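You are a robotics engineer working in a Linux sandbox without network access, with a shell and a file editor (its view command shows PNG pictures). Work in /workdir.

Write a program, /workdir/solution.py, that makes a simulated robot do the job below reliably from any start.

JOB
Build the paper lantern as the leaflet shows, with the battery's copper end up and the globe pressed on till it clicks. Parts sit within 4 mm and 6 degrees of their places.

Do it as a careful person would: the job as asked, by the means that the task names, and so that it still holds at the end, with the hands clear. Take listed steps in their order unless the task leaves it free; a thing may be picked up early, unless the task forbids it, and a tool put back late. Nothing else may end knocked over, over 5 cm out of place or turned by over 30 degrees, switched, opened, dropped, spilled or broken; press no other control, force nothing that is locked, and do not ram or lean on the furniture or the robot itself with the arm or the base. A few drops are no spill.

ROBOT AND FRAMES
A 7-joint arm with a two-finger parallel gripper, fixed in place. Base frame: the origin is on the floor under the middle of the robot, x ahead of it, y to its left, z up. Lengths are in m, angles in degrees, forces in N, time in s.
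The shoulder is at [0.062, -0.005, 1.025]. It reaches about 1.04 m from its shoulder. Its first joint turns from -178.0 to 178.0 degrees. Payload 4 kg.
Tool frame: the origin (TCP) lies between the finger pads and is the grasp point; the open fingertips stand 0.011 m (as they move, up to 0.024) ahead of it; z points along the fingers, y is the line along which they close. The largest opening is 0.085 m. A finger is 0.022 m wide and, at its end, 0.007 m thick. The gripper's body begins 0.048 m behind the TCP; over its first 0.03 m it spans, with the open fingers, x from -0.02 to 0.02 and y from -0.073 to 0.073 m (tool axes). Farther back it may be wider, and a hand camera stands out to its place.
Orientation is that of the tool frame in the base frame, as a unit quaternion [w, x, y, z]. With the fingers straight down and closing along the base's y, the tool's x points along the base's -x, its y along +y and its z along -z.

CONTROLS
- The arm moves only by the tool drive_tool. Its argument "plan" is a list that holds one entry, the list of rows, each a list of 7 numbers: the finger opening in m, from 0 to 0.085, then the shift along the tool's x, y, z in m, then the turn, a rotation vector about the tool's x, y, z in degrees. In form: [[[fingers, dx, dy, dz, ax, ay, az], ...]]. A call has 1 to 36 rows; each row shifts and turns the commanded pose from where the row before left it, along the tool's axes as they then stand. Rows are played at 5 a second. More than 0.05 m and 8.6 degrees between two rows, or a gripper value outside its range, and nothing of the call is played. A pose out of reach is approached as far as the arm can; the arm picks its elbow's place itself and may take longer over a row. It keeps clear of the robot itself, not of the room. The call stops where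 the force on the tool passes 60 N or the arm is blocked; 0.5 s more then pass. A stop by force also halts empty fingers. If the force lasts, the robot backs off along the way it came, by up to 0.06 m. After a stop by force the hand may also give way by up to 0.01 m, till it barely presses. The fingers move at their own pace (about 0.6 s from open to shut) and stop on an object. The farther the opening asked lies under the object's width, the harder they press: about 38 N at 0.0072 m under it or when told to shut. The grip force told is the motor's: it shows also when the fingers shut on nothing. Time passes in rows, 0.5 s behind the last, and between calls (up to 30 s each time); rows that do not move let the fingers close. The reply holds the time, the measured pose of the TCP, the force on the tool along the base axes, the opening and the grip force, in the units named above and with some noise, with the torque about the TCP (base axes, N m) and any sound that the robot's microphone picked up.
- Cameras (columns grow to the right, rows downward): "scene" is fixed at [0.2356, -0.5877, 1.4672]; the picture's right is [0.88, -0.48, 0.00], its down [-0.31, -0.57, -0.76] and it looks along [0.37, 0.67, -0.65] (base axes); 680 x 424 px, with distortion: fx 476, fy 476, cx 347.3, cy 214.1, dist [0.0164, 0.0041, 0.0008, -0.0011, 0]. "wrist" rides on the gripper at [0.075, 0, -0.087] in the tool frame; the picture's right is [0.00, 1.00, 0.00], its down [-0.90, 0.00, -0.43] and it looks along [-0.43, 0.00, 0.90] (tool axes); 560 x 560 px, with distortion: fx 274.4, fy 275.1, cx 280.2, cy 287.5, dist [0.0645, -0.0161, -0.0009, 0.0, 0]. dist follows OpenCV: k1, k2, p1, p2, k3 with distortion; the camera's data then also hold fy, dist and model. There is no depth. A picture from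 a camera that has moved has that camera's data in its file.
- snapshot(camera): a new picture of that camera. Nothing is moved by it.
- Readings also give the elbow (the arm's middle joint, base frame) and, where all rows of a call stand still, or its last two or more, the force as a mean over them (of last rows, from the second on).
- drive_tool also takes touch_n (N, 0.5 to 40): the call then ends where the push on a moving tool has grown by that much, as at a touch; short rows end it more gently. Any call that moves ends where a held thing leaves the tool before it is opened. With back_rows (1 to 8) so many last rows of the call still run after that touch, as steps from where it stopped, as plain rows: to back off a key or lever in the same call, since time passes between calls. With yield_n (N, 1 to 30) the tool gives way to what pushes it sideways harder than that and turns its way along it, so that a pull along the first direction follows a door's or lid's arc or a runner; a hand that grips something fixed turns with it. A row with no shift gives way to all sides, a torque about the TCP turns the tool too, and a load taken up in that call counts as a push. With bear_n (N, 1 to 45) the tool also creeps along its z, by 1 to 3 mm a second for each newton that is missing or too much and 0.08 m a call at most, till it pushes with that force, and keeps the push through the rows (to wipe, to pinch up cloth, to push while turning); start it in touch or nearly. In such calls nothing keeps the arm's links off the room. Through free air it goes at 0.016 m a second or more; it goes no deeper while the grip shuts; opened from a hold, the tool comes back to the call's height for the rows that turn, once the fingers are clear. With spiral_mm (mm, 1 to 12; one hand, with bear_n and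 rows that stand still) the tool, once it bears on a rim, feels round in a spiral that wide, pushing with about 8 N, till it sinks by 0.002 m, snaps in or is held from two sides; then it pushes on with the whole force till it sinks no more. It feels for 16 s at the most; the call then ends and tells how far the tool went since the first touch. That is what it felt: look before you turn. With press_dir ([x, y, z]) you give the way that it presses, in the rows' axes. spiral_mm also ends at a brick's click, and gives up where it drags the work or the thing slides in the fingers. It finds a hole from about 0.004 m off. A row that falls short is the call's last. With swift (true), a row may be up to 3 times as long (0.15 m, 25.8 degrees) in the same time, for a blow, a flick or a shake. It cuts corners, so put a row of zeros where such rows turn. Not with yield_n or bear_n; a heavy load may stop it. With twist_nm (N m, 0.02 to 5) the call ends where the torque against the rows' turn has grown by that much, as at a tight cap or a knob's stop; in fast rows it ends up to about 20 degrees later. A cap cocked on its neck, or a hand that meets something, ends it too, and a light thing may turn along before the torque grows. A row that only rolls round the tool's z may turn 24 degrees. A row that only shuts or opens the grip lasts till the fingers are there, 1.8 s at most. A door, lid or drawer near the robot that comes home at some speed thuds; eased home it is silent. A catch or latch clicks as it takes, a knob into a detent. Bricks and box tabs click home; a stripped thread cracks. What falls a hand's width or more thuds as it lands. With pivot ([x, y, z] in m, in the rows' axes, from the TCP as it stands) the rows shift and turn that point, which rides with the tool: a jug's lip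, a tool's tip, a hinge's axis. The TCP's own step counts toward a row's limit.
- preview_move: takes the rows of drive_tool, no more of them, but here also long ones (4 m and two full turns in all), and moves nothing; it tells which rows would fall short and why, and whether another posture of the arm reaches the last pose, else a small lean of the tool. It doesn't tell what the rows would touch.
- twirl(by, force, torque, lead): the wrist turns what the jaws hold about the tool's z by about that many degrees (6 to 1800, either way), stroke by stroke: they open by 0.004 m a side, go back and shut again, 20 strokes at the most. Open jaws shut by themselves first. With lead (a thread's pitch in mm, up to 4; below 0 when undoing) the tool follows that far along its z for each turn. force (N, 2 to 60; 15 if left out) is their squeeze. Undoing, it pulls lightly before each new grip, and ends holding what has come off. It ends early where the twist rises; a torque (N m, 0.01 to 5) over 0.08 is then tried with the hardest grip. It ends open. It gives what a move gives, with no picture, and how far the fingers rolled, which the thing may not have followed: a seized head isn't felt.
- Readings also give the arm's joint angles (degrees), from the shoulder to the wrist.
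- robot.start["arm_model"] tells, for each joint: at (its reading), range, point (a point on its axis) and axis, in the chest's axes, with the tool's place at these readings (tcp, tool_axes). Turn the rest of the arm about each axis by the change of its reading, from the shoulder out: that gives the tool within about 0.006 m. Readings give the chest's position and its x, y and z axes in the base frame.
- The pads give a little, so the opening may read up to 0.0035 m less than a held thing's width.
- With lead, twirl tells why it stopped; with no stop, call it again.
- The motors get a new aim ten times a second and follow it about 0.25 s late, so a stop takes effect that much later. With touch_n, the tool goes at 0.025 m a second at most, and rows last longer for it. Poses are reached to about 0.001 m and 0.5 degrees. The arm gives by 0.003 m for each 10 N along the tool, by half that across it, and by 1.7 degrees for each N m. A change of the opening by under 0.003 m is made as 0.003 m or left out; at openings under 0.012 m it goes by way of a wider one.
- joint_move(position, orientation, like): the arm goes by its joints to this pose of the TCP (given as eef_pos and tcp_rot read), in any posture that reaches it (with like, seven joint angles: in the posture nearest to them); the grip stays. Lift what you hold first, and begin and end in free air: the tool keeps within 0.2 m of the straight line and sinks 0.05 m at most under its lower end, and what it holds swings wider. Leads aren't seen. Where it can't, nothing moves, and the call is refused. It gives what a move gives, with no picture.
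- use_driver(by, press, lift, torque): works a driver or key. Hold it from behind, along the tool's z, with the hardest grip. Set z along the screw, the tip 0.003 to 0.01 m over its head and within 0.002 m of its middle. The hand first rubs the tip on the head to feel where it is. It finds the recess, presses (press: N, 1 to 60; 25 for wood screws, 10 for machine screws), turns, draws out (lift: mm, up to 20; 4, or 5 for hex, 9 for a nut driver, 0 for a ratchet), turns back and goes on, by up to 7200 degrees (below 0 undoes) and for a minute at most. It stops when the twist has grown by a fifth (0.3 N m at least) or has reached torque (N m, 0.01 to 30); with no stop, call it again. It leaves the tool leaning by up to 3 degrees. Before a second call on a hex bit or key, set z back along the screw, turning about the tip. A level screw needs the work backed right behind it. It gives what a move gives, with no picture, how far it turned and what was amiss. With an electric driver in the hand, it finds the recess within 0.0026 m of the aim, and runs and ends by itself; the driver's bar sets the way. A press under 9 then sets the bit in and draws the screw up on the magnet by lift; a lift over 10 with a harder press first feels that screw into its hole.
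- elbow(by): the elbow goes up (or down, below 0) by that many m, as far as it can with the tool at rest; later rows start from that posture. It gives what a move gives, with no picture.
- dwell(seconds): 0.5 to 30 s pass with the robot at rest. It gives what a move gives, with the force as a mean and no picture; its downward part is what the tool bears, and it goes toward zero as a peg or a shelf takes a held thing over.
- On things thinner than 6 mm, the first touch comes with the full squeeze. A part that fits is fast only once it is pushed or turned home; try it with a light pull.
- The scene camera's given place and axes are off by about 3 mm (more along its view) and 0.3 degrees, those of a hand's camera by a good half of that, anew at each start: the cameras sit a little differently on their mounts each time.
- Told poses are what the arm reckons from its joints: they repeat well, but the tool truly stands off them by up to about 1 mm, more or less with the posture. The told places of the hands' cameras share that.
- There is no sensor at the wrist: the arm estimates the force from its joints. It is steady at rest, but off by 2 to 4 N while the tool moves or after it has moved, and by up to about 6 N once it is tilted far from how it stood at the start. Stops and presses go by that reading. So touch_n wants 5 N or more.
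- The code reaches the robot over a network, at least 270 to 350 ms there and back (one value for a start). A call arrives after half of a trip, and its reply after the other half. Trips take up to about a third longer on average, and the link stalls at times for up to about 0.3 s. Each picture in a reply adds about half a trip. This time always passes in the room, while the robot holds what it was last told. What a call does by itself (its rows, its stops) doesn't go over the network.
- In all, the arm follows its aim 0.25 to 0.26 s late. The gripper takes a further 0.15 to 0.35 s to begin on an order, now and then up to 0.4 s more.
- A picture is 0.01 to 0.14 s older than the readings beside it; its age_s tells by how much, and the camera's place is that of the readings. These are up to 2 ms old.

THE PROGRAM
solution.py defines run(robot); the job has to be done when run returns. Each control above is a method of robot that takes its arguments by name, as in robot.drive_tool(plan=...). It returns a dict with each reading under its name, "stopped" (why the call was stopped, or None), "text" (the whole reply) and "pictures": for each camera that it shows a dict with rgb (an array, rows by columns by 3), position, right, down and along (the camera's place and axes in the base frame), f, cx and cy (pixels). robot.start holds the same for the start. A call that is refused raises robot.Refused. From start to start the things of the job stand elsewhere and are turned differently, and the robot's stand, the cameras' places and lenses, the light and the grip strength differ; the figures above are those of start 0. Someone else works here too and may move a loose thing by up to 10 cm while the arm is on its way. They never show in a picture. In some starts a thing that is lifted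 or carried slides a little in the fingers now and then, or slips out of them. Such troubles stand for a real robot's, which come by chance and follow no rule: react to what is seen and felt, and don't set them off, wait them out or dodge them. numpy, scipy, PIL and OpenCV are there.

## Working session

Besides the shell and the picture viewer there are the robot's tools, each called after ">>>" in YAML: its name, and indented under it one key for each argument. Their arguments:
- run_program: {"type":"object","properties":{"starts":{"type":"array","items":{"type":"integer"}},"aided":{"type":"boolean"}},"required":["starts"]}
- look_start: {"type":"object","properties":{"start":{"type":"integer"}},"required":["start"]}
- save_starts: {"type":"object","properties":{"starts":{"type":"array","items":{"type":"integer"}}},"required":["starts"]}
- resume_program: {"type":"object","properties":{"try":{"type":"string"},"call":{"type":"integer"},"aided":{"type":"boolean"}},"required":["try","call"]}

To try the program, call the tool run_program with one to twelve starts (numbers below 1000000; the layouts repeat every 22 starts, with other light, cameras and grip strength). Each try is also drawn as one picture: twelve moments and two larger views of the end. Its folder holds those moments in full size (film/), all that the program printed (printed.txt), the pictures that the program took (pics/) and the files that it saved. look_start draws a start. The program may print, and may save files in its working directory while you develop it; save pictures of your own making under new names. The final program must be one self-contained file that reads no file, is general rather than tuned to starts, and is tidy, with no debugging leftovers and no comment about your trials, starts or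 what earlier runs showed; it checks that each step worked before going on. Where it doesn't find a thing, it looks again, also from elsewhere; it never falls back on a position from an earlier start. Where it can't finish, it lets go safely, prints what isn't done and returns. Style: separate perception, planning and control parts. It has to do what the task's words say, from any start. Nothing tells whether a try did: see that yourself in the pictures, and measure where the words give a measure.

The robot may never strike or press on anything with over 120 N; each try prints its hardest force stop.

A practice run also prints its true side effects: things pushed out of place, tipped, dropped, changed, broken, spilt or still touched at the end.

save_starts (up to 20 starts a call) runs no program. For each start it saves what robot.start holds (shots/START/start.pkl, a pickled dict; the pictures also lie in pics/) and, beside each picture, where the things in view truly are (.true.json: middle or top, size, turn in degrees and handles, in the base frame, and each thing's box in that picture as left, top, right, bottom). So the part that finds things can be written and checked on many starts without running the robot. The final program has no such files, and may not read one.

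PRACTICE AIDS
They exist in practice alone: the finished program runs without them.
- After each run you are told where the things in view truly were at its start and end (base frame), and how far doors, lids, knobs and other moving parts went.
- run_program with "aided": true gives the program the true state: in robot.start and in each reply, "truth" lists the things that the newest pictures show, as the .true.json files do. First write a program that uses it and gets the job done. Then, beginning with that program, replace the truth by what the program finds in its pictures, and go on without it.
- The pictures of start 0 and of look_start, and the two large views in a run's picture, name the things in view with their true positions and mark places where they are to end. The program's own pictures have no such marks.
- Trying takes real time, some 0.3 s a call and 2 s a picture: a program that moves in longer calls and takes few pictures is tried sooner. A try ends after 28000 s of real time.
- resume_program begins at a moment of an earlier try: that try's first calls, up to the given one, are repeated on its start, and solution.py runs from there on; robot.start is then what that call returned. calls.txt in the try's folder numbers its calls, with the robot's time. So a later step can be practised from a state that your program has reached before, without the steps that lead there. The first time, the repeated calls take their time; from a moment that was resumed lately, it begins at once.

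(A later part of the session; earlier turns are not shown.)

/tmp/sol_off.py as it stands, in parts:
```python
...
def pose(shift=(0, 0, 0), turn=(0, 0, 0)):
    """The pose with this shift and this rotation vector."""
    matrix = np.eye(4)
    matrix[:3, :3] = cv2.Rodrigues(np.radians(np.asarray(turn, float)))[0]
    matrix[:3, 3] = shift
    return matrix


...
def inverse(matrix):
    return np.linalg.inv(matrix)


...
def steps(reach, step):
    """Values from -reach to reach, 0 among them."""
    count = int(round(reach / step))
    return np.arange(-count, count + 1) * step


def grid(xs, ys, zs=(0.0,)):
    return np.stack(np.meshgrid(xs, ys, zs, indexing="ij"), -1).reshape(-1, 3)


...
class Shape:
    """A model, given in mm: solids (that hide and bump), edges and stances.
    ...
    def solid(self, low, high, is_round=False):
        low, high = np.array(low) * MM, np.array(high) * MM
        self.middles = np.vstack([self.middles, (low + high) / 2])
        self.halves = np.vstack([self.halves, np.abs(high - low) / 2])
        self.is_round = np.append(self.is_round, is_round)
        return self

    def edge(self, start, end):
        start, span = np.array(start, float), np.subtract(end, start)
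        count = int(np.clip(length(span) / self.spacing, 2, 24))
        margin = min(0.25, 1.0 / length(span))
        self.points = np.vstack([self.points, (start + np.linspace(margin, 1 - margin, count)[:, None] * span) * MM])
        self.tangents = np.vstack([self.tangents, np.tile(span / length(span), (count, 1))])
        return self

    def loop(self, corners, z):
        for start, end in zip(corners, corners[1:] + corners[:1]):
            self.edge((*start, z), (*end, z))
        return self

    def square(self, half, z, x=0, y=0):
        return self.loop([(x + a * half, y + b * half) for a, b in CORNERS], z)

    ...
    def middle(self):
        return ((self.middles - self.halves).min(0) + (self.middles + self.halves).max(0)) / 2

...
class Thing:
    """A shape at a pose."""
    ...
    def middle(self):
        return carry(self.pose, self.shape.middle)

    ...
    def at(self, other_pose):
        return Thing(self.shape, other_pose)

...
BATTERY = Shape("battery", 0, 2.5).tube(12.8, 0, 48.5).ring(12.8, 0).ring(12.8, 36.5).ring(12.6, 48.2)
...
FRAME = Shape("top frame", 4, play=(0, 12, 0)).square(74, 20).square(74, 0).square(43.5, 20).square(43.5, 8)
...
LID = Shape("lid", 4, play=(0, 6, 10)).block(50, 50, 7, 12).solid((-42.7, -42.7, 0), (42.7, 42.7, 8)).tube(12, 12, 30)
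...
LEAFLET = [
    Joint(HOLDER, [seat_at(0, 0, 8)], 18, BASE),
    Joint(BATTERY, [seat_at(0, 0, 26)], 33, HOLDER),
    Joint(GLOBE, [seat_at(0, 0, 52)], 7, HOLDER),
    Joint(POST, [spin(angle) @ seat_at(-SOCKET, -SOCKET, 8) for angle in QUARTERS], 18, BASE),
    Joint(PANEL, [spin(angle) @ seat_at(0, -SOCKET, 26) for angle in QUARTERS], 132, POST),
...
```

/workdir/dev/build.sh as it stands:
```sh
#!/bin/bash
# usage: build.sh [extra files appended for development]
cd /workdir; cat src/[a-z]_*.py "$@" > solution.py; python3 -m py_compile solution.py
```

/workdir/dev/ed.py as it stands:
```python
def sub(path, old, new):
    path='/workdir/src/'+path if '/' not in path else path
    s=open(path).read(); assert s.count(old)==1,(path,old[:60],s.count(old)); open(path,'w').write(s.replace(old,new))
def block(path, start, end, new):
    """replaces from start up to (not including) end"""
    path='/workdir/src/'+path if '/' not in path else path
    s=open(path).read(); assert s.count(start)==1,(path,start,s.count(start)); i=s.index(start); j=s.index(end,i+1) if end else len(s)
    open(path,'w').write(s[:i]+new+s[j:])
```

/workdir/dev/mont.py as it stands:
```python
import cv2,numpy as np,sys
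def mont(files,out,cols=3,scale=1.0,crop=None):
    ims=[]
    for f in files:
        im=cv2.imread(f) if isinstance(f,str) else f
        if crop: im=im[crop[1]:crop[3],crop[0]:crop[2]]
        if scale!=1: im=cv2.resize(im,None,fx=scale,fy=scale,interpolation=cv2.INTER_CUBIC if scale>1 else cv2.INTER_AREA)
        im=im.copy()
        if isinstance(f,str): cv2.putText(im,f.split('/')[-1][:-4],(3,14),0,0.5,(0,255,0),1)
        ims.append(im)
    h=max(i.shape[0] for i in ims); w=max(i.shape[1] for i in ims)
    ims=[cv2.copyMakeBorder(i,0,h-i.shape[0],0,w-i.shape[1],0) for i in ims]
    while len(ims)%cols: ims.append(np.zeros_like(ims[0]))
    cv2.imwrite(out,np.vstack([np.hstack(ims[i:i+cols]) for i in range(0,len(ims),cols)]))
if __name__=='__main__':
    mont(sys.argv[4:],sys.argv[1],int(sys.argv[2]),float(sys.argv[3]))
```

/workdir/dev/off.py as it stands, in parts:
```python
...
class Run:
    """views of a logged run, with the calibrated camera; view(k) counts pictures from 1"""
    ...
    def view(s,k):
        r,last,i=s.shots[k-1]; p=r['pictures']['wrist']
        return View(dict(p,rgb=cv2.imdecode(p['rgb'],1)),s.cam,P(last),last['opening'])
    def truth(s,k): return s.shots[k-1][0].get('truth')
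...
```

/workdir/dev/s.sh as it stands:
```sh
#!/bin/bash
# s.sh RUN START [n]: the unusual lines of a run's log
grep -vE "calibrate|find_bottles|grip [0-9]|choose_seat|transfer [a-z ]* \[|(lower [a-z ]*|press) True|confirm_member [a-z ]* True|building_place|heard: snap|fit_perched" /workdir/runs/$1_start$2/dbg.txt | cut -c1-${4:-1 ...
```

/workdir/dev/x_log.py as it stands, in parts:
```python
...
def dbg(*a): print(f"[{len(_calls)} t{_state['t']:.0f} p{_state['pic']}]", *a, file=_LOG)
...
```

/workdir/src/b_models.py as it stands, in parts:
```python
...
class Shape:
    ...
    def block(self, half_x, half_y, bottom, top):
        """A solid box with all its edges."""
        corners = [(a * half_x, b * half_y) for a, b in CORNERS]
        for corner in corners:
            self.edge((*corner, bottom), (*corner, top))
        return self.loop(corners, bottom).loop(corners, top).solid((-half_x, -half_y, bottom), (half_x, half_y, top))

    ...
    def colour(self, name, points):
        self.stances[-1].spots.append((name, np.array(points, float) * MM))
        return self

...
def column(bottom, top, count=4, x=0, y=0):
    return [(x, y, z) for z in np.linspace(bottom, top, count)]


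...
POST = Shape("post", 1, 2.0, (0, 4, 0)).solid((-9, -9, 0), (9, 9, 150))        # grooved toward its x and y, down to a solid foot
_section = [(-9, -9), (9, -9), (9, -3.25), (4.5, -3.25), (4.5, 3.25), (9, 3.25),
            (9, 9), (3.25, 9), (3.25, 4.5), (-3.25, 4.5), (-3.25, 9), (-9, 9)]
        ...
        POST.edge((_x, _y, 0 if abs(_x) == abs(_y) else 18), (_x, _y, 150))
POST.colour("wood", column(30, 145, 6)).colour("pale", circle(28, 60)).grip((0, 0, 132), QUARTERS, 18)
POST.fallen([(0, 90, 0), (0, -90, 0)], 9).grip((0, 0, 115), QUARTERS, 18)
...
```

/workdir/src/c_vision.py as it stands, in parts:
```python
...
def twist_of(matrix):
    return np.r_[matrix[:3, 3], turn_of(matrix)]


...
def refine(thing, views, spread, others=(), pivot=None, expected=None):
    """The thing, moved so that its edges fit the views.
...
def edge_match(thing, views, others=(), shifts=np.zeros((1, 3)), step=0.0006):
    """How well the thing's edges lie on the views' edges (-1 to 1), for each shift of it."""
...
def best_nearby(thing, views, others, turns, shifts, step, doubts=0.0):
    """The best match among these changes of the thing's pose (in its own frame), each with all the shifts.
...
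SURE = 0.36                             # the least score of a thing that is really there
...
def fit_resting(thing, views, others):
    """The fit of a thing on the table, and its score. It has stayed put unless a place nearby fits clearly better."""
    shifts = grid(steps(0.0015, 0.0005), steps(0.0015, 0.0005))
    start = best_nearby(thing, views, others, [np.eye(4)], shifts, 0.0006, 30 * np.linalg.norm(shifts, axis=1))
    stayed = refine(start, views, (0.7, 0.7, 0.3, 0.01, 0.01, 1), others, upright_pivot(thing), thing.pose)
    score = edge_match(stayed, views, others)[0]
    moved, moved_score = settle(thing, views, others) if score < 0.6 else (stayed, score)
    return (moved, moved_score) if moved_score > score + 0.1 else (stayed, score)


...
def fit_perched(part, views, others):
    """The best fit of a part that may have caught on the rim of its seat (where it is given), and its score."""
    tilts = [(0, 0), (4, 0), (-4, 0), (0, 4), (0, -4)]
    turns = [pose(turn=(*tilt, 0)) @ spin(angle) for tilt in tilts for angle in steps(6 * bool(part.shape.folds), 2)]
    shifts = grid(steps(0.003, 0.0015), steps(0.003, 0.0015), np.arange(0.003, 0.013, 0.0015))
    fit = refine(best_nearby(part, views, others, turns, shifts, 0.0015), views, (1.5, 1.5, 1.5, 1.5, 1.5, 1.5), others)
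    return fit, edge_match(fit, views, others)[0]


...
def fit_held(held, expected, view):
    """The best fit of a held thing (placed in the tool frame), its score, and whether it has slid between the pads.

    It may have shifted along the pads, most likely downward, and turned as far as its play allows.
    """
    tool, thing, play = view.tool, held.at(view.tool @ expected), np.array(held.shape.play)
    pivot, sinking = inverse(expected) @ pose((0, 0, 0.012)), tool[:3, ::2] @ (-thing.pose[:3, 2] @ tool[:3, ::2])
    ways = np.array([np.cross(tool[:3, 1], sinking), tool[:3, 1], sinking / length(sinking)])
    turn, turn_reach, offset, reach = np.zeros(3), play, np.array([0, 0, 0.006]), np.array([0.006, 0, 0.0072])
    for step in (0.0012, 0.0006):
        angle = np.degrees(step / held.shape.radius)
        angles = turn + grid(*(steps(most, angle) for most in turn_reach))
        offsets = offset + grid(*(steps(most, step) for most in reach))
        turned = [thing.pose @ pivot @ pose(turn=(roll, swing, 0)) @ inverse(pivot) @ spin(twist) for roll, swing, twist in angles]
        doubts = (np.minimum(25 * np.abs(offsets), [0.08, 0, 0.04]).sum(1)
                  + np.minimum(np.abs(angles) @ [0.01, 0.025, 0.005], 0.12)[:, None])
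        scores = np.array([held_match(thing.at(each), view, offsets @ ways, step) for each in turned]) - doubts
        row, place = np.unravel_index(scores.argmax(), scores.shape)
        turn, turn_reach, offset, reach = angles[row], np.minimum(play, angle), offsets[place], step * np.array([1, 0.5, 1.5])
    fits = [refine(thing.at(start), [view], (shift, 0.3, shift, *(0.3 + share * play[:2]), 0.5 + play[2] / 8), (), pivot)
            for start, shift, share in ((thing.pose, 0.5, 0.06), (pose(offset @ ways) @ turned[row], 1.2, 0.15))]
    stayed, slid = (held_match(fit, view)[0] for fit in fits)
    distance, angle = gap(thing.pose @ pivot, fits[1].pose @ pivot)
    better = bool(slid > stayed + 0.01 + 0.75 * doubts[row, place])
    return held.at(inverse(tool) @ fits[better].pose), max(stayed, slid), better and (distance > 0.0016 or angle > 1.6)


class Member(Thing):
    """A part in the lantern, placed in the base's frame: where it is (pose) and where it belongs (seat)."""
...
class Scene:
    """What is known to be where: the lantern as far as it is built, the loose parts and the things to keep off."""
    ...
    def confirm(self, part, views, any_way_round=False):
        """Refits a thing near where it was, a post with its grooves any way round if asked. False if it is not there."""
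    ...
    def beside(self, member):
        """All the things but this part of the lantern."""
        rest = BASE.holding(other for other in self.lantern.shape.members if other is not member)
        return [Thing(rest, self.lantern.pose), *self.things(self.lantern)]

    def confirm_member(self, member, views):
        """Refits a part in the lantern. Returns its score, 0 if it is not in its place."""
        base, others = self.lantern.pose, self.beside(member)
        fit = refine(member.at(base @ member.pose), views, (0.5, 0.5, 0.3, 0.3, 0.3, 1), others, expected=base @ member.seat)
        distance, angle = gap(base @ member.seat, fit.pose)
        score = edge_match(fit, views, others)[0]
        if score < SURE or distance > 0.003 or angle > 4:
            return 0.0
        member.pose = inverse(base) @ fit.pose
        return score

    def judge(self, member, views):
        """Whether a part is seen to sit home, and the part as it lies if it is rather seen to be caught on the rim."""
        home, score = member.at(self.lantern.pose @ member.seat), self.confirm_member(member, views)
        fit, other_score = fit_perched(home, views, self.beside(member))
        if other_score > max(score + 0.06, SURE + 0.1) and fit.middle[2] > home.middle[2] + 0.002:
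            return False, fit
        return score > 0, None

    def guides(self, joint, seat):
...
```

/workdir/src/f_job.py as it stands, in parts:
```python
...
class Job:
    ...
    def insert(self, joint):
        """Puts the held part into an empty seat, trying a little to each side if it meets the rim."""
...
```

View /tmp/m.png

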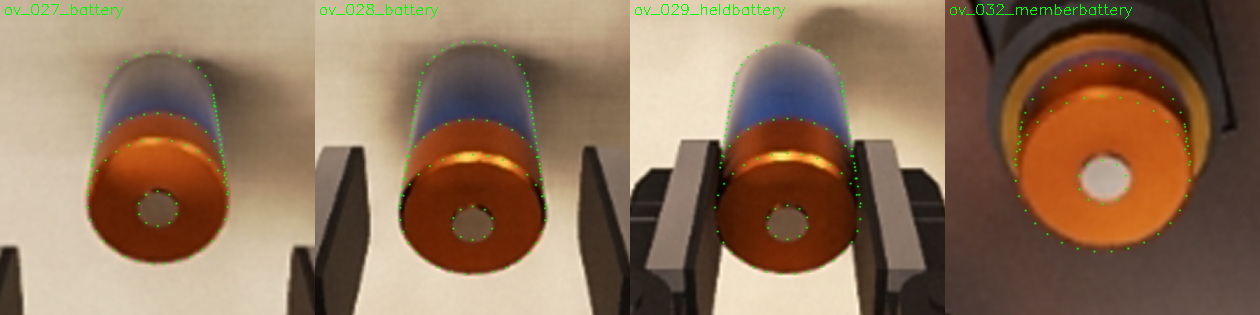

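```bash
cd /workdir; python3 - <<'E'
import sys; sys.path.insert(0,'dev')
from ed import *
sub('c_vision.py','''        fit = refine(member.at(base @ member.pose), views, (0.5, 0.5, 0.3, 0.3, 0.3, 1), others, expected=base @ member.seat)
''','''        shifts = grid(steps(0.0015, 0.0005), steps(0.0015, 0.0005))
        start = best_nearby(member.at(base @ member.pose), views, others, [np.eye(4)], shifts, 0.0006, 50 * np.linalg.norm(shifts, axis=1))
        fit = refine(start, views, (0.5, 0.5, 0.3, 0.3, 0.3, 1), others, expected=base @ member.seat)
''')
sub('c_vision.py','''        fit, other_score = fit_perched(home, views, self.beside(member))
        if other_score > max(score + 0.06, SURE + 0.1) and fit.middle[2] > home.middle[2] + 0.002:
            return False, fit
        return score > 0, None
''','''        if member.shape in (FRAME, LID):        # the others go in so deep that it is felt
            fit, other_score = fit_perched(home, views, self.beside(member))
            if other_score > max(score + 0.06, SURE + 0.1) and fit.middle[2] > home.middle[2] + 0.002:
                return False, fit
        return score > 0, None
''')
sub('c_vision.py','for angle in steps(6 * bool(part.shape.folds), 2)]','for angle in steps(6, 2)]')
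sub('c_vision.py','''for each in turned]) - doubts
''','''for each in turned]) - doubts / 2
''')
E
python3 - <<'E'
exec(open('/workdir/dev/off.py').read())
R=Run('018_start26')
for k,name,e,f,sc,sl in R.d['held']:
    if name=='battery' and 43<k<60:
        fit,sc,sl=fit_held(Thing(BATTERY,e),e,R.view(k)); p=pose((0,0,0.012)); print(k,round(sc,2),sl,(twist_of(inverse(p)@fit.pose@inverse(e)@p)*[1e3,1e3,1e3,1,1,1]).round(1))
        if k>48: break
# lids and frames at their inspection
for run in ('017_start23','017_start24','017_start27','017_start28','018_start26'):
    R=Run(run); lines=[l for l in open(R.dir+'/dbg.txt') if 'confirm_member lid' in l or 'confirm_member top' in l]
    for l in lines[:2]:
        k=int(l.split(' p')[1].split(']')[0]); v=[R.view(k)]; sc=Scene()
        tb=[t for j in range(k,0,-1) for t in R.truth(j) if t['name']=='lantern base'][0]
        sc.lantern.pose=pose(np.r_[tb['centre'][:2],0.74]+R.bias,(0,0,tb['yaw']))
        for j in LEAFLET[:7 if 'lid' in l else 6]: sc.lantern.shape.members+=[Member(j.shape,s) for s in j.seats]
        m=sc.lantern.shape.members[-1]; sc.confirm(sc.lantern,v); t0=time.time()
        s=sc.confirm_member(m,v); fit,s2=fit_perched(m.at(sc.lantern.pose@m.seat),v,sc.beside(m))
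        print(run,k,m.shape.name,round(s,2),round(s2,2),(twist_of(inverse(sc.lantern.pose@m.seat)@fit.pose)*[1e3,1e3,1e3,1,1,1]).round(1),f'{time.time()-t0:.1f}')
E
(python3 dev/t22.py all 017_start23 017_start24 013_start25 013_start24 017_start25 > /tmp/a.txt 2>&1 &  python3 dev/t22.py all 017_start27 017_start28 013_start23 013_start27 013_start28 013_start26 > /tmp/b.txt 2>&1; wait); cat /tmp/a.txt /tmp/b.txt | grep start | cut -c1-40 | paste - - - 
```

```text
44 0.65 False [-0.  -0.6  0.1 -0.   0.1 -0. ]
45 0.51 False [-0.  0. -0. -0.  0. -0.]
46 0.53 False [-0. -0.  0. -0.  0. -0.]
47 0.51 False [-0.  0.  0. -0. -0. -0.]
48 0.49 False [-0.  0.  0. -0. -0. -0.]
49 0.51 False [-0.  0.  0. -0. -0. -0.]
017_start23 103 top frame 0.7 0.5 [-0.5  0.4  3.6  3.6 -0.2  0.1] 0.3
017_start23 113 lid 0.61 0.84 [-0.4  2.1  2.7  4.4  0.2  1.5] 0.3
017_start24 102 top frame 0.61 0.61 [ 0.1  0.6  1.4  0.1 -0.8  0.1] 0.2
017_start24 108 lid 0.83 0.63 [-0.3 -1.7  2.8 -0.2 -0.2  0. ] 0.2
017_start27 94 top frame 0.71 0.58 [ 0.  -1.2  6.9 -4.9 -0.3 -0.1] 0.3
017_start27 100 lid 0.83 0.82 [ 0.4  0.5  0.2  0.1 -0.8 -0.4] 0.2
017_start28 98 top frame 0.69 0.57 [ 0.1 -0.2  2.7  0.1 -2.9  0.1] 0.3
017_start28 104 lid 0.82 0.72 [-0.7 -1.5  1.5 -0.5  0.4  2.6] 0.3
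018_start26 128 top frame 0.73 0.56 [ 1.4  0.7  3.8 -0.6 -3.   0.3] 0.3
018_start26 134 lid 0.84 0.74 [ 0.6  0.2  2.9  0.6 -3.6 -0.1] 0.3
017_start23 55 post 0.72 1 [-4.9 -0.1  7	017_start23 56 post 0.65 0 [ 0.  -0.1 -0	017_start23 62 post 0.72 1 [-1.2 -0.2  3
017_start23 94 panel 0.88 1 [-0.3 -0.5  	017_start23 101 top frame 0.71 1 [-0.6  	017_start23 108 lid 0.72 1 [ 2.3 -0.7  1
013_start25 29 globe 0.68 1 [-0.5 -0.1 -	013_start25 67 panel 0.89 1 [-1.   0.1  	013_start25 76 panel 0.87 1 [-0.8  0.1  
017_start25 16 holder 0.73 1 [-0.6  0.1 	017_start25 45 holder 0.81 1 [ 0.   0.3 	017_start25 46 holder 0.74 1 [-0.8  0.1 
017_start25 77 holder 0.81 1 [-1.1  0.3 	017_start28 52 post 0.66 1 [-1.1  0.6  1	017_start28 67 post 0.67 1 [-0.9  0.6  1
013_start23 21 globe 0.57 1 [ 1.7 -0.6 -	013_start23 107 panel 0.78 1 [ 0.1 -0.  	013_start26 25 globe 0.67 1 [ 0.2  0.1 -
013_start26 26 globe 0.68 1 [ -1.2  -0.5	013_start26 27 globe 0.67 0 [-0.   0.1 -	013_start26 51 post 0.75 0 [-0.1 -0.1 -0
013_start26 52 post 0.73 0 [-0.1 -0.1 -0	013_start26 53 post 0.77 1 [-2.4 -0.1  3	013_start26 54 post 0.73 0 [ 0.  -0.  -0
```

```bash
cd /workdir; sed -i 's| - doubts / 2$| - doubts|' src/c_vision.py; cat > dev/t27.py <<'E'
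exec(open('/workdir/dev/off.py').read())
def post(b,top,g):
    P_=Shape("post", 1, 2.0,(0,4,0)).solid((-9, -9, 0), (9, 9, 150)); h=9-b
    s=[(-h,-h),(h,-h),(h,-g),(4.5,-g),(4.5,g),(h,g),(h,h),(g,h),(g,4.5),(-g,4.5),(-g,h),(-h,h)]
    P_.loop(s,top).square(h,0).edge((h,-g,18),(h,g,18)).edge((-g,h,18),(g,h,18))
    for x,y in s:
        if h in (abs(x),abs(y)): P_.edge((x,y,0 if abs(x)==abs(y) else 18),(x,y,150))
    return P_
data=[]
for run in ('017_start24','017_start27','017_start28','018_start26'):
    R=Run(run); last=0
    for k,name,e,f,sc,sl in R.d['held']:
        if name=='post' and k>last+1: data.append((R.view(k),e))
        last=k
for b,top,g in ((0,150,3.25),(0.15,149.85,3.25),(0.3,149.7,3.25),(0.15,149.85,3.4),(0.15,149.85,3.1)):
    sh=post(b,top,g); out=[]
    for v,e in data:
        th=Thing(sh,v.tool@e); piv=inverse(e)@pose((0,0,0.012)); f=th
        for _ in range(2): f=refine(f,[v],(5,1,5,1,1,1),(),piv)
        d=twist_of(inverse(th.pose@piv)@f.pose@piv); out.append([d[0]*1e3,d[2]*1e3,d[4],edge_match(f,[v])[0]])
    print(b,top,g,np.mean(out,0).round(2),np.std(out,0).round(2),len(out))
E
python3 dev/t27.py
```

```text
0 150 3.25 [-1.04  1.16  0.26  0.7 ] [0.67 0.63 0.16 0.05] 16
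0.15 149.85 3.25 [-0.54  0.34  0.22  0.7 ] [0.65 0.57 0.16 0.05] 16
0.3 149.7 3.25 [ 0.12 -0.67  0.12  0.67] [0.4  0.35 0.1  0.07] 16
0.15 149.85 3.4 [-0.73  0.55  0.27  0.69] [0.67 0.53 0.15 0.05] 16
0.15 149.85 3.1 [-0.29  0.11  0.14  0.69] [0.63 0.62 0.19 0.05] 16
```

```bash
cd /workdir; python3 - <<'E'
import sys; sys.path.insert(0,'dev')
from ed import *
block('b_models.py','_section = [','POST.colour("wood", column(30','''_section = [(-8.8, -8.8), (8.8, -8.8), (8.8, -3.2), (4.5, -3.2), (4.5, 3.2), (8.8, 3.2),
            (8.8, 8.8), (3.2, 8.8), (3.2, 4.5), (-3.2, 4.5), (-3.2, 8.8), (-8.8, 8.8)]
POST.loop(_section, 149.8).square(8.8, 0).edge((8.8, -3.2, 18), (8.8, 3.2, 18)).edge((-3.2, 8.8, 18), (3.2, 8.8, 18))
for _x, _y in _section:
    if 8.8 in (abs(_x), abs(_y)):
        POST.edge((_x, _y, 0 if abs(_x) == abs(_y) else 18), (_x, _y, 150))
''')
E
python3 dev/t22.py post 017_start23 017_start28 013_start26 | cut -c1-120; dev/build.sh dev/x_log.py
```

```text
017_start23 55 post 0.67 1 [-0.2 -0.1  1.8  0.1 -0.1 -0. ] err [-0.3 -0.3 -0.5] yaw 0.0 lean 0.4/0
013_start26 51 post 0.74 0 [-0.2 -0.1 -0.1 -0.1 -0.1 -0. ] err [-2.5 -0.2  0.4] yaw -0.1 lean 21.8/22
013_start26 52 post 0.73 0 [-0.2 -0.1 -0.1 -0.  -0.1 -0.1] err [-2.3  0.7 -0.2] yaw 0.2 lean 22.0/22
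post 26 [0.67 0.17 0.73 0.74 0.44 0.34]
```

>>> run_program:
  starts: [29,30,31,32,33,34,35,36,37,38,39,40]
  aided: true

```text
start 29: the program did not end by itself; ended at 60 s after 22 calls; force stops 0; side effects: none; picture: runs/019_start29/film.png
truly, at the start (base frame, m): lantern base middle [0.734, -0.009, 0.753], turned -74.0 degrees; lamp holder middle [0.552, 0.075, 0.765], turned -14.0 degrees; battery middle [0.517, -0.012, 0.765], turned -145.0 degrees; grooved post middle [0.595, 0.322, 0.821], turned 78.0 degrees; paper panel middle [0.743, 0.269, 0.811], turned 10.0 degrees; grooved post middle [0.586, 0.279, 0.821], turned 168.0 degrees; paper panel middle [0.75, 0.232, 0.811], turned 10.0 degrees; grooved post middle [0.576, 0.236, 0.821], turned 78.0 degrees; paper panel middle [0.759, 0.182, 0.811], turned 10.0 degrees; grooved post middle [0.567, 0.193, 0.821], turned 168.0 degrees; paper panel middle [0.766, 0.139, 0.811], turned 10.0 degrees; top frame middle [0.752, -0.214, 0.75], turned -89.0 degrees; lantern lid middle [0.559, -0.186, 0.755], turned -10.0 degrees; lamp globe middle [0.594, -0.054, 0.763], turned 22.0 degrees; post stand middle [0.581, 0.258, 0.754], turned -102.0 degrees; panel stand middle [0.754, 0.207, 0.753], turned -80.0 degrees
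truly, at the end (base frame, m): lantern base middle [0.734, -0.009, 0.753], turned -74.0 degrees; lamp holder middle [0.552, 0.075, 0.765], turned -14.0 degrees; battery middle [0.517, -0.012, 0.765], turned -145.0 degrees; grooved post middle [0.595, 0.322, 0.821], turned 78.0 degrees; paper panel middle [0.743, 0.269, 0.811], turned 10.0 degrees; grooved post middle [0.586, 0.279, 0.821], turned 168.0 degrees; paper panel middle [0.75, 0.232, 0.811], turned 10.0 degrees; grooved post middle [0.576, 0.236, 0.821], turned 78.0 degrees; paper panel middle [0.759, 0.182, 0.811], turned 10.0 degrees; grooved post middle [0.567, 0.193, 0.821], turned 168.0 degrees; paper panel middle [0.766, 0.139, 0.811], turned 10.0 degrees; top frame middle [0.752, -0.214, 0.75], turned -89.0 degrees; lantern lid middle [0.559, -0.186, 0.755], turned -10.0 degrees; lamp globe middle [0.594, -0.054, 0.763], turned 22.0 degrees; lantern leaflet middle [0.979, -0.003, 0.873], turned -80.0 degrees; panel stand middle [0.754, 0.207, 0.753], turned -80.0 degrees

start 30: the program ran to its end; ended at 959 s after 400 calls; force stops 0; side effects: none; picture: runs/019_start30/film.png
truly, at the start (base frame, m): lantern base middle [0.669, 0.153, 0.753], turned -1.0 degrees; lamp holder middle [0.5, 0.145, 0.765], turned 152.0 degrees; battery middle [0.579, 0.033, 0.765], turned -175.0 degrees; grooved post middle [0.502, 0.379, 0.821], turned 75.0 degrees; paper panel middle [0.692, 0.427, 0.811], turned -5.0 degrees; grooved post middle [0.491, 0.337, 0.821], turned 165.0 degrees; paper panel middle [0.689, 0.39, 0.811], turned -5.0 degrees; grooved post middle [0.48, 0.294, 0.821], turned 75.0 degrees; paper panel middle [0.684, 0.339, 0.811], turned -5.0 degrees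; grooved post middle [0.469, 0.252, 0.821], turned 165.0 degrees; paper panel middle [0.681, 0.296, 0.811], turned -5.0 degrees; top frame middle [0.766, -0.143, 0.75], turned 76.0 degrees; lantern lid middle [0.587, -0.142, 0.755], turned 22.0 degrees; lamp globe middle [0.474, -0.02, 0.763], turned 33.0 degrees; pink conditioner bottle middle [0.48, -0.295, 0.798], turned -96.0 degrees; blue shampoo bottle middle [0.565, -0.34, 0.798], turned -85.0 degrees
truly, at the end (base frame, m): lantern base middle [0.613, 0.125, 0.753], turned -1.0 degrees; grooved post middle [0.559, 0.18, 0.823], turned -90.0 degrees; paper panel middle [0.559, 0.125, 0.831], turned 90.0 degrees; grooved post middle [0.558, 0.07, 0.823], turned -1.0 degrees; paper panel middle [0.614, 0.18, 0.831], turned -1.0 degrees; grooved post middle [0.669, 0.179, 0.823], turned 179.0 degrees; top frame middle [0.614, 0.125, 0.899], turned -90.0 degrees; lantern lid middle [0.614, 0.125, 0.917], turned 0.0 degrees; post stand middle [0.485, 0.315, 0.754], turned -105.0 degrees; lantern leaflet middle [0.931, 0.18, 0.873], turned -91.0 degrees; panel stand middle [0.687, 0.365, 0.753], turned -95.0 degrees
The lantern is built.

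start 31: the program ran to its end; ended at 999 s after 408 calls; force stops 0; side effects: none; picture: runs/019_start31/film.png
truly, at the start (base frame, m): lantern base middle [0.642, 0.128, 0.753], turned 164.0 degrees; lamp holder middle [0.452, 0.065, 0.765], turned 7.0 degrees; battery middle [0.38, 0.046, 0.765], turned 12.0 degrees; grooved post middle [0.411, 0.423, 0.821], turned 87.0 degrees; paper panel middle [0.544, 0.43, 0.811], turned 3.0 degrees; grooved post middle [0.409, 0.379, 0.821], turned 177.0 degrees; paper panel middle [0.546, 0.393, 0.811], turned 3.0 degrees; grooved post middle [0.406, 0.335, 0.821], turned 87.0 degrees; paper panel middle [0.548, 0.342, 0.811], turned 3.0 degrees; grooved post middle [0.404, 0.291, 0.821], turned 177.0 degrees; paper panel middle [0.55, 0.298, 0.811], turned 3.0 degrees; top frame middle [0.646, -0.073, 0.75], turned -93.0 degrees; lantern lid middle [0.447, -0.187, 0.755], turned -7.0 degrees; lamp globe middle [0.477, 0.165, 0.763], turned -140.0 degrees; pink conditioner bottle middle [0.43, -0.295, 0.798], turned -96.0 degrees; blue shampoo bottle middle [0.515, -0.34, 0.798], turned -85.0 degrees
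truly, at the end (base frame, m): lantern base middle [0.605, 0.128, 0.753], turned 165.0 degrees; grooved post middle [0.567, 0.195, 0.823], turned -105.0 degrees; paper panel middle [0.553, 0.142, 0.831], turned 74.0 degrees; grooved post middle [0.673, 0.166, 0.823], turned 165.0 degrees; grooved post middle [0.538, 0.09, 0.823], turned -15.0 degrees; paper panel middle [0.621, 0.181, 0.831], turned -15.0 degrees; top frame middle [0.606, 0.127, 0.899], turned -105.0 degrees; lantern lid middle [0.606, 0.127, 0.917], turned 75.0 degrees; lantern leaflet middle [0.879, 0.021, 0.873], turned -83.0 degrees; panel stand middle [0.547, 0.368, 0.753], turned -87.0 degrees; post stand middle [0.407, 0.357, 0.754], turned -93.0 degrees
The lantern is built.

start 32: the simulator could not run this start; take another

start 33: the program ran to its end; ended at 951 s after 377 calls; force stops 0; side effects: none; picture: runs/019_start33/film.png
truly, at the start (base frame, m): lantern base middle [0.693, 0.089, 0.753], turned -16.0 degrees; lamp holder middle [0.554, 0.017, 0.765], turned -124.0 degrees; battery middle [0.83, 0.104, 0.765], turned -173.0 degrees; grooved post middle [0.474, 0.327, 0.821], turned 95.0 degrees; paper panel middle [0.592, 0.376, 0.811], turned 1.0 degrees; grooved post middle [0.478, 0.283, 0.821], turned -175.0 degrees; paper panel middle [0.593, 0.339, 0.811], turned 1.0 degrees; grooved post middle [0.481, 0.239, 0.821], turned 95.0 degrees; paper panel middle [0.594, 0.288, 0.811], turned 1.0 degrees; grooved post middle [0.485, 0.196, 0.821], turned -175.0 degrees; paper panel middle [0.595, 0.244, 0.811], turned 1.0 degrees; top frame middle [0.686, -0.21, 0.75], turned 154.0 degrees; lantern lid middle [0.495, -0.1, 0.755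], turned 2.0 degrees; lamp globe middle [0.537, 0.121, 0.763], turned 71.0 degrees; post stand middle [0.479, 0.261, 0.754], turned -85.0 degrees; panel stand middle [0.594, 0.314, 0.753], turned -89.0 degrees
truly, at the end (base frame, m): lantern base middle [0.693, 0.089, 0.753], turned -16.0 degrees; grooved post middle [0.73, 0.021, 0.823], turned 74.0 degrees; grooved post middle [0.655, 0.157, 0.823], turned -106.0 degrees; paper panel middle [0.677, 0.037, 0.831], turned -16.0 degrees; grooved post middle [0.625, 0.052, 0.823], turned -16.0 degrees; paper panel middle [0.64, 0.105, 0.831], turned 74.0 degrees; top frame middle [0.693, 0.089, 0.899], turned 164.0 degrees; lantern lid middle [0.693, 0.09, 0.917], turned 74.0 degrees; lantern leaflet middle [0.963, 0.063, 0.873], turned -91.0 degrees; panel stand middle [0.594, 0.314, 0.753], turned -89.0 degrees; post stand middle [0.479, 0.261, 0.754], turned -85.0 degrees
The lantern is built.

start 34: the simulator could not run this start; take another

start 35: the simulator could not run this start; take another

start 36: the program ran to its end; ended at 914 s after 378 calls; force stops 0; side effects: none; picture: runs/019_start36/film.png
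truly, at the start (base frame, m): lantern base middle [0.66, 0.123, 0.753], turned -90.0 degrees; lamp holder middle [0.53, 0.158, 0.765], turned -156.0 degrees; battery middle [0.782, 0.231, 0.765], turned 1.0 degrees; grooved post middle [0.45, 0.427, 0.821], turned 91.0 degrees; paper panel middle [0.595, 0.373, 0.811], turned 0.0 degrees; grooved post middle [0.451, 0.384, 0.821], turned -179.0 degrees; paper panel middle [0.595, 0.336, 0.811], turned 0.0 degrees; grooved post middle [0.452, 0.34, 0.821], turned 91.0 degrees; paper panel middle [0.595, 0.285, 0.811], turned 0.0 degrees; grooved post middle [0.453, 0.296, 0.821], turned -179.0 degrees; paper panel middle [0.595, 0.241, 0.811], turned 0.0 degrees; top frame middle [0.685, -0.143, 0.75], turned -27.0 degrees; lantern lid middle [0.491, -0.15, 0.755], turned 178.0 degrees; lamp globe middle [0.523, -0.015, 0.763], turned -166.0 degrees; post stand middle [0.451, 0.362, 0.754], turned -89.0 degrees; panel stand middle [0.595, 0.311, 0.753], turned -90.0 degrees
truly, at the end (base frame, m): lantern base middle [0.614, 0.104, 0.753], turned -89.0 degrees; grooved post middle [0.559, 0.159, 0.823], turned -89.0 degrees; paper panel middle [0.559, 0.105, 0.831], turned -89.0 degrees; grooved post middle [0.669, 0.16, 0.823], turned -179.0 degrees; paper panel middle [0.614, 0.159, 0.831], turned 0.0 degrees; grooved post middle [0.56, 0.049, 0.823], turned 1.0 degrees; top frame middle [0.615, 0.104, 0.899], turned 1.0 degrees; lantern lid middle [0.616, 0.104, 0.917], turned -179.0 degrees; panel stand middle [0.595, 0.311, 0.753], turned -90.0 degrees; lantern leaflet middle [0.918, 0.115, 0.873], turned -90.0 degrees; post stand middle [0.451, 0.361, 0.754], turned -89.0 degrees; pink conditioner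 bottle middle [0.48, -0.295, 0.798], turned -96.0 degrees
The lantern is built.

start 37: the program ran to its end; ended at 976 s after 388 calls; force stops 0; side effects: none; picture: runs/019_start37/film.png
truly, at the start (base frame, m): lantern base middle [0.684, 0.088, 0.753], turned -77.0 degrees; lamp holder middle [0.551, 0.149, 0.765], turned 169.0 degrees; battery middle [0.483, 0.03, 0.765], turned 49.0 degrees; grooved post middle [0.475, 0.341, 0.821], turned 91.0 degrees; paper panel middle [0.634, 0.366, 0.811], turned -3.0 degrees; grooved post middle [0.476, 0.297, 0.821], turned -179.0 degrees; paper panel middle [0.632, 0.328, 0.811], turned -3.0 degrees; grooved post middle [0.477, 0.253, 0.821], turned 91.0 degrees; paper panel middle [0.629, 0.278, 0.811], turned -3.0 degrees; grooved post middle [0.478, 0.209, 0.821], turned -179.0 degrees; paper panel middle [0.627, 0.234, 0.811], turned -3.0 degrees; top frame middle [0.696, -0.136, 0.75], turned -11.0 degrees; lantern lid middle [0.497, -0.099, 0.755], turned -116.0 degrees; lamp globe middle [0.466, 0.099, 0.763], turned -18.0 degrees; post stand middle [0.476, 0.275, 0.754], turned -89.0 degrees; panel stand middle [0.631, 0.303, 0.753], turned -93.0 degrees
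truly, at the end (base frame, m): lantern base middle [0.617, 0.078, 0.753], turned -77.0 degrees; grooved post middle [0.551, 0.119, 0.823], turned -76.0 degrees; grooved post middle [0.576, 0.012, 0.823], turned 13.0 degrees; paper panel middle [0.63, 0.024, 0.831], turned 14.0 degrees; grooved post middle [0.683, 0.037, 0.823], turned 104.0 degrees; paper panel middle [0.563, 0.066, 0.831], turned -76.0 degrees; top frame middle [0.618, 0.079, 0.899], turned 104.0 degrees; lantern lid middle [0.618, 0.079, 0.917], turned 103.0 degrees; post stand middle [0.476, 0.275, 0.754], turned -89.0 degrees; panel stand middle [0.631, 0.304, 0.753], turned -93.0 degrees; lantern leaflet middle [0.923, 0.164, 0.873], turned -82.0 degrees
The lantern is built.

start 38: the simulator could not run this start; take another

start 39: the simulator could not run this start; take another

start 40: the program ran to its end; ended at 1058 s after 421 calls; force stops 0; side effects: none; picture: runs/019_start40/film.png
truly, at the start (base frame, m): lantern base middle [0.759, -0.027, 0.753], turned -168.0 degrees; lamp holder middle [0.561, -0.011, 0.765], turned 66.0 degrees; battery middle [0.623, -0.026, 0.765], turned -155.0 degrees; grooved post middle [0.58, 0.276, 0.821], turned 79.0 degrees; paper panel middle [0.723, 0.249, 0.811], turned -9.0 degrees; grooved post middle [0.572, 0.233, 0.821], turned 169.0 degrees; paper panel middle [0.717, 0.212, 0.811], turned -9.0 degrees; grooved post middle [0.564, 0.19, 0.821], turned 79.0 degrees; paper panel middle [0.709, 0.163, 0.811], turned -9.0 degrees; grooved post middle [0.556, 0.147, 0.821], turned 169.0 degrees; paper panel middle [0.702, 0.119, 0.811], turned -9.0 degrees; top frame middle [0.795, -0.265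, 0.75], turned 23.0 degrees; lantern lid middle [0.578, -0.257, 0.755], turned -102.0 degrees; lamp globe middle [0.579, -0.12, 0.763], turned 162.0 degrees; post stand middle [0.568, 0.211, 0.754], turned -101.0 degrees; panel stand middle [0.713, 0.187, 0.753], turned -99.0 degrees
truly, at the end (base frame, m): lantern base middle [0.624, -0.027, 0.753], turned -169.0 degrees; grooved post middle [0.689, -0.071, 0.823], turned 101.0 degrees; paper panel middle [0.636, -0.081, 0.831], turned 11.0 degrees; grooved post middle [0.559, 0.016, 0.823], turned -79.0 degrees; paper panel middle [0.571, -0.038, 0.831], turned -78.0 degrees; grooved post middle [0.581, -0.092, 0.823], turned 11.0 degrees; top frame middle [0.624, -0.027, 0.899], turned 11.0 degrees; lantern lid middle [0.624, -0.027, 0.917], turned -79.0 degrees; post stand middle [0.568, 0.211, 0.754], turned -100.0 degrees; panel stand middle [0.713, 0.188, 0.753], turned -100.0 degrees
The lantern is built.
```

```bash
cd /workdir; ls runs | grep 019 | tr '\n' ' '; ls runs/019_start29 runs/019_start32 runs/019_start34 2>&1 | head -30 | tr '\n' ' '; cat runs/019_start29/printed.txt | tail -5; cat runs/019_start29/dbg.txt | cut -c1-150| tail -5; tail -3 runs/019_start29/calls.txt; free -m; cat /sys/fs/cgroup/memory.max /sys/fs/cgroup/memory.peak /sys/fs/cgroup/memory.events 2>/dev/null; df -h /workdir | tail -1; du -sh runs
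```

```text
019_start29 019_start30 019_start31 019_start32 019_start33 019_start34 019_start35 019_start36 019_start37 019_start38 019_start39 019_start40 runs/019_start29: calls.txt dbg.txt film film.png ov_010_base.jpg pics printed.txt solution.py  runs/019_start32: dbg.txt ov_010_base.jpg pics printed.txt solution.py  runs/019_start34: dbg.txt ov_010_base.jpg pics printed.txt solution.py [21 t57 p10] calibrate [ 0.26  0.14 -1.12 -0.08 -0.29  0.14] z 0.7396 [0.79] 
[22 t60 p10] find_bottles [[0.613, -0.44], [0.521, -0.481], [0.532, -0.384], [0.535, -0.435]] 
20 56.8 s drive_tool
21 57.1 s snapshot
22 59.6 s drive_tool
               total        used        free      shared  buff/cache   available
Mem:            3984         372        3112          13         730        3612
Swap:              0           0           0
/dev/vda        252G  4.2G   78G   6% /
2.7G	runs
```

```bash
cd /workdir; for s in 30 31 33 36 37 40; do echo "== $s"; dev/s.sh 019 $s 30 130 | grep -v "p10\] fit_standing\|jump\|end " ; done
```

```text
== 30
[22 t58 p10] search stand with panels 0.46 [0.686, 0.365, 0.808] lean 0 (150s)
[39 t96 p16] lower holder False at 0.1 -0.6 -16.5 -0.0 0.3 0.1 F [-1.7 -1.7  1.8] 
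[55 t130 p20] fit_resting battery 0.02 moved -0.0 0.1 -0.0 -0.0 0.0 -0.0 
[55 t130 p20] TROUBLE the battery is no longer where it was
[68 t159 p26] fit_resting battery -0.01 moved -0.1 0.0 -0.0 0.0 -0.0 0.0 
[68 t159 p26] search battery 0.55 [0.549, 0.119, 0.764] lean 0 
[105 t258 p38] fit_resting globe 0.40 moved 0.1 0.1 0.0 0.1 -0.0 0.0 
[111 t278 p40] fit_held globe 0.69 by 0.2 -0.0 0.1 0.0 2.2 0.0 SLID 
[146 t361 p49] fit_held globe 0.75 by 0.5 0.0 -2.1 -0.2 -0.5 -0.0 SLID 
[173 t429 p55] fit_standing post 0.40 moved 0.1 -0.0 0.0 0.0 0.0 0.1 
[173 t429 p55] fit_standing post 0.20 moved -0.1 -0.1 0.0 0.0 -0.0 0.0 
[173 t429 p55] fit_standing post 0.30 moved -0.1 -0.1 0.0 0.0 -0.0 0.0 
[198 t484 p62] fit_standing post 0.48 moved -0.7 -0.2 0.0 0.0 -0.0 0.0 
[198 t484 p62] fit_standing post 0.26 moved -0.2 0.7 0.0 -0.0 -0.0 0.0 
[198 t484 p62] fit_standing post 0.16 moved 0.4 0.1 0.0 -0.0 0.0 -0.0 
[198 t484 p62] fit_standing post 0.37 moved 0.1 -0.7 0.0 0.0 -0.0 0.0 
[224 t541 p69] fit_standing post 0.47 moved -0.3 0.9 0.0 0.0 -0.0 0.0 
[224 t541 p69] fit_standing post 0.35 moved 0.8 0.1 0.0 0.0 -0.0 0.0 
[224 t541 p69] fit_standing post 0.14 moved 0.2 -0.8 0.0 -0.0 -0.0 0.0 
[224 t541 p69] fit_standing post 0.21 moved -0.9 -0.4 0.0 0.0 0.0 0.1 
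[235 t566 p72] fit_held post 0.71 by -0.2 0.0 3.0 -0.0 -0.1 0.0 SLID 
[252 t604 p77] fit_standing post 0.47 moved -0.8 0.5 0.0 -0.0 -0.0 0.1 
[252 t604 p77] fit_standing post 0.28 moved 0.1 0.2 0.0 -0.0 0.0 -0.0 
[252 t604 p77] fit_standing post 0.18 moved 0.7 -0.3 0.0 -0.0 0.0 0.0 
== 31
[77 t196 p27] fit_resting globe 0.73 moved -0.1 -0.9 0.4 4.8 -0.0 0.8 
[119 t312 p39] fit_resting globe -0.02 moved -0.0 -0.0 0.0 0.0 0.0 0.0 
[119 t312 p39] TROUBLE the globe is no longer where it was
[132 t343 p45] fit_resting lid 0.72 moved -1.3 0.1 0.0 0.0 -0.0 -0.2 
[132 t343 p45] fit_resting globe 0.06 moved 0.0 -0.2 -0.0 0.0 -0.0 -0.0 
[132 t343 p45] confirm_member globe False 0.28 0.0 0.0 0.0 0.0 0.0 0.0 
[132 t343 p45] judge globe NOT HOME False 
[132 t343 p45] search globe 0.57 [0.542, -0.193, 0.772] lean 0 
[149 t391 p51] lower globe False at -0.3 -0.2 -6.7 -0.2 0.4 0.1 F [0.2 0.  6. ] 
[169 t436 p53]    stop: stopped in row 4: the held thing left the tool; the commanded pose is now the measured one z 0.881 stopped
[175 t449 p56] fit_standing post 0.42 moved 0.3 -0.0 0.0 0.0 -0.0 0.0 
[175 t449 p56] fit_standing post 0.24 moved -0.8 -0.9 0.0 -0.0 0.0 -0.0 
[175 t449 p56] fit_standing post 0.31 moved -0.2 -0.5 0.0 -0.0 -0.0 0.0 
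[200 t506 p63] fit_standing post 0.49 moved -0.3 -0.3 0.0 0.0 -0.0 0.1 
[200 t506 p63] fit_standing post 0.30 moved -0.6 0.2 0.0 -0.0 -0.0 0.1 
[200 t506 p63] fit_standing post 0.20 moved 0.2 -0.3 -0.0 -0.0 0.0 0.0 
[200 t506 p63] fit_standing post 0.40 moved 0.1 -0.2 0.0 0.0 0.0 0.1 
[214 t538 p67] lower post False at 0.5 -0.1 -17.9 0.3 0.2 -0.0 F [1.1 1.4 7.4] 
== 33
[86 t234 p30] TROUBLE the arm did not get to where it was going
[87 t235 p30] TROUBLE the arm did not get to where it was going
[88 t236 p30] TROUBLE the arm did not get to where it was going
[102 t283 p37] fit_resting base 0.45 moved 0.1 -0.1 0.0 0.0 0.0 0.2 
[106 t294 p38] lower globe False at 8.1 0.4 -4.1 -0.0 0.1 0.1 F [ 0.3 -1.2  0.8] 
[135 t362 p43] fit_standing post 0.40 moved 0.1 0.3 0.0 -0.0 0.0 0.0 
[135 t362 p43] fit_standing post 0.21 moved -0.5 -0.5 -0.0 -0.0 0.0 0.0 
[135 t362 p43] fit_standing post 0.34 moved -0.2 -0.5 0.0 0.0 -0.0 0.1 
[160 t425 p50] fit_standing post 0.34 moved -0.4 -0.1 0.0 -0.0 0.0 0.1 
[160 t425 p50] fit_standing post 0.20 moved 0.1 -0.1 -0.0 -0.0 0.0 0.0 
[160 t425 p50] fit_standing post 0.41 moved 0.1 -0.2 0.0 0.0 0.0 0.1 
[185 t488 p57] fit_standing post 0.42 moved 0.3 0.1 0.0 -0.0 -0.0 -0.0 
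[185 t488 p57] fit_standing post 0.22 moved 0.2 -0.4 0.0 -0.0 0.0 -0.0 
[185 t488 p57] fit_standing post 0.37 moved -0.4 -0.3 0.0 -0.0 0.0 -0.0 
[210 t544 p64] fit_standing post 0.50 moved 0.0 -0.0 0.0 0.0 -0.0 0.0 
[210 t544 p64] fit_standing post 0.36 moved -0.1 -0.3 0.0 -0.0 -0.0 -0.0 
[210 t544 p64] fit_standing post 0.26 moved -0.4 0.1 0.0 -0.0 0.0 -0.0 
[210 t544 p64] fit_standing post 0.38 moved -0.1 0.0 0.0 0.0 -0.0 0.1 
[300 t763 p84] confirm_member post False -0.06 -0.0 0.0 -0.0 -0.0 -0.0 -0.0 
== 36
[125 t322 p42] lower globe False at 0.2 -1.5 -6.8 -0.4 0.1 -0.1 F [-2.2 -0.7  5.8] 
[153 t387 p47] fit_standing post 0.38 moved 0.4 0.7 -0.0 -0.0 -0.0 -0.0 
[153 t387 p47] fit_standing post 0.24 moved 1.0 -0.4 0.0 -0.0 -0.0 0.0 
[153 t387 p47] fit_standing post 0.40 moved -0.3 -1.0 0.0 -0.0 -0.0 0.1 
[180 t447 p54] fit_standing post 0.34 moved -1.1 -0.1 0.0 -0.0 -0.0 0.0 
[180 t447 p54] fit_standing post 0.19 moved 0.1 0.2 -0.0 -0.0 0.0 -0.0 
[180 t447 p54] fit_standing post 0.38 moved 0.6 -0.1 -0.0 0.0 0.0 -0.0 
[205 t502 p61] fit_standing post 0.39 moved 0.2 0.2 -0.0 -0.0 0.0 0.1 
[205 t502 p61] fit_standing post 0.21 moved 1.0 -0.5 0.0 -0.0 -0.0 -0.0 
[205 t502 p61] fit_standing post 0.36 moved -0.5 -1.0 0.0 0.0 0.0 -0.0 
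[230 t557 p68] fit_standing post 0.47 moved -0.1 -1.4 0.0 -0.0 -0.0 0.1 
[230 t557 p68] fit_standing post 0.36 moved -1.4 -0.1 0.0 -0.0 0.0 0.0 
[230 t557 p68] fit_standing post 0.23 moved -0.1 0.3 0.0 -0.0 0.0 -0.0 
[230 t557 p68] fit_standing post 0.34 moved 0.6 -0.1 0.0 0.0 0.0 0.0 
[264 t635 p76] confirm_member post False 0.30 0.0 -0.0 -0.0 0.0 0.0 -0.0 
[264 t635 p76] confirm_member post False 0.25 -0.0 0.1 0.0 -0.1 -0.1 0.0 
[344 t836 p94] confirm_member post False 0.00 0.1 0.1 0.0 -0.1 0.1 -0.0 
[344 t836 p94] confirm_member post False 0.09 -0.0 0.0 -0.0 -0.0 -0.0 0.0 
[344 t836 p94] confirm_member post False 0.00 0.0 0.0 -0.0 -0.0 0.0 0.0 
== 37
[127 t348 p42] lower globe False at -0.4 -1.1 -6.6 -0.3 0.1 -0.2 F [-0.5  0.4  7.4] 
[131 t358 p43] lower globe False at 0.6 0.3 -6.8 0.1 -0.2 0.4 F [-0.6  1.   6.6] 
[135 t368 p44] lower globe False at 0.5 -1.0 -6.7 -0.1 -0.1 -0.1 F [-1.6 -0.4  5.7] 
[157 t419 p46]    stop: stopped in row 5: the held thing left the tool; the commanded pose is now the measured one z 0.8851 stoppe
[163 t432 p49] fit_standing post 0.42 moved 0.1 0.0 0.0 -0.0 0.0 0.0 
[163 t432 p49] fit_standing post 0.20 moved 0.2 -0.2 0.0 0.0 0.0 0.0 
[163 t432 p49] fit_standing post 0.36 moved -0.1 -0.4 0.0 -0.0 -0.0 0.0 
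[188 t489 p56] fit_standing post 0.29 moved -0.2 -0.2 0.0 -0.0 -0.0 0.1 
[188 t489 p56] fit_standing post 0.20 moved 0.0 -0.5 0.0 0.0 0.0 0.0 
[188 t489 p56] fit_standing post 0.43 moved -0.3 -0.1 0.0 0.0 0.0 -0.0 
[214 t548 p63] fit_standing post 0.44 moved 0.3 -0.0 0.0 0.0 -0.0 0.0 
[214 t548 p63] fit_standing post 0.23 moved -0.0 -0.4 0.0 -0.0 -0.0 0.0 
[214 t548 p63] fit_standing post 0.37 moved -0.1 -0.1 0.0 0.0 -0.0 0.1 
[239 t607 p70] fit_standing post 0.36 moved -0.1 -0.2 0.0 -0.0 -0.0 0.0 
[239 t607 p70] fit_standing post 0.26 moved -0.2 -0.2 -0.0 -0.0 0.0 0.0 
[239 t607 p70] fit_standing post 0.41 moved -0.0 -0.1 0.0 0.0 -0.0 0.1 
[354 t894 p96] confirm_member post False 0.00 -0.0 0.1 -0.0 -0.0 -0.0 -0.0 
[354 t894 p96] confirm_member post False 0.00 -0.0 0.0 0.0 -0.0 -0.0 0.0 
[354 t894 p96] confirm_member post False 0.23 -0.1 -0.0 0.0 0.0 -0.1 -0.0 
== 40
[64 t186 p23] fit_held battery 0.64 by -0.2 -0.0 2.7 0.0 -1.1 0.0 SLID 
[99 t278 p33] fit_resting globe 0.48 moved -0.5 -0.3 -0.0 0.0 0.0 -0.0 
[131 t357 p43] lower globe False at -0.2 0.3 -7.3 0.1 0.0 0.2 F [0.6 0.6 2.3] 
[135 t366 p44] lower globe False at 0.1 0.5 -6.9 0.1 -0.1 -0.2 F [-0.5  1.5 -0.5] 
[139 t375 p45] lower globe False at -0.5 0.1 -6.4 -0.0 -0.0 0.2 F [-0.8  2.2  0.5] 
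[143 t385 p46] lower globe False at -0.1 0.5 -7.2 -0.0 -0.0 0.3 F [1.3 0.6 6. ] 
[171 t452 p51] fit_standing post 0.45 moved 0.3 0.2 0.0 -0.0 -0.0 0.0 
[171 t452 p51] fit_standing post 0.39 moved 0.2 -0.4 0.0 -0.0 0.0 0.0 
[171 t452 p51] fit_standing post 0.18 moved -0.1 -0.2 0.0 0.0 -0.0 0.0 
[171 t452 p51] fit_standing post 0.29 moved -0.6 -0.5 0.0 -0.0 -0.0 0.0 
[196 t510 p58] fit_standing post 0.40 moved -0.5 -0.2 0.0 0.0 -0.0 0.1 
[196 t510 p58] fit_standing post 0.21 moved -0.2 0.1 0.0 -0.0 -0.0 0.0 
[196 t510 p58] fit_standing post 0.10 moved 0.2 0.1 0.0 -0.0 0.0 0.0 
[196 t510 p58] fit_standing post 0.32 moved -0.4 -0.5 0.0 -0.0 -0.0 0.0 
[221 t568 p65] fit_standing post 0.46 moved -0.3 0.9 0.0 0.0 -0.0 0.1 
[221 t568 p65] fit_standing post 0.34 moved 1.0 -0.4 0.0 0.0 -0.0 0.0 
[221 t568 p65] fit_standing post 0.16 moved -0.4 -1.0 0.0 -0.0 -0.0 0.0 
[221 t568 p65] fit_standing post 0.27 moved -1.0 -0.4 0.0 0.0 -0.0 0.1 
[248 t630 p72] fit_standing post 0.45 moved -0.3 -0.1 0.0 0.0 -0.0 0.1 
```

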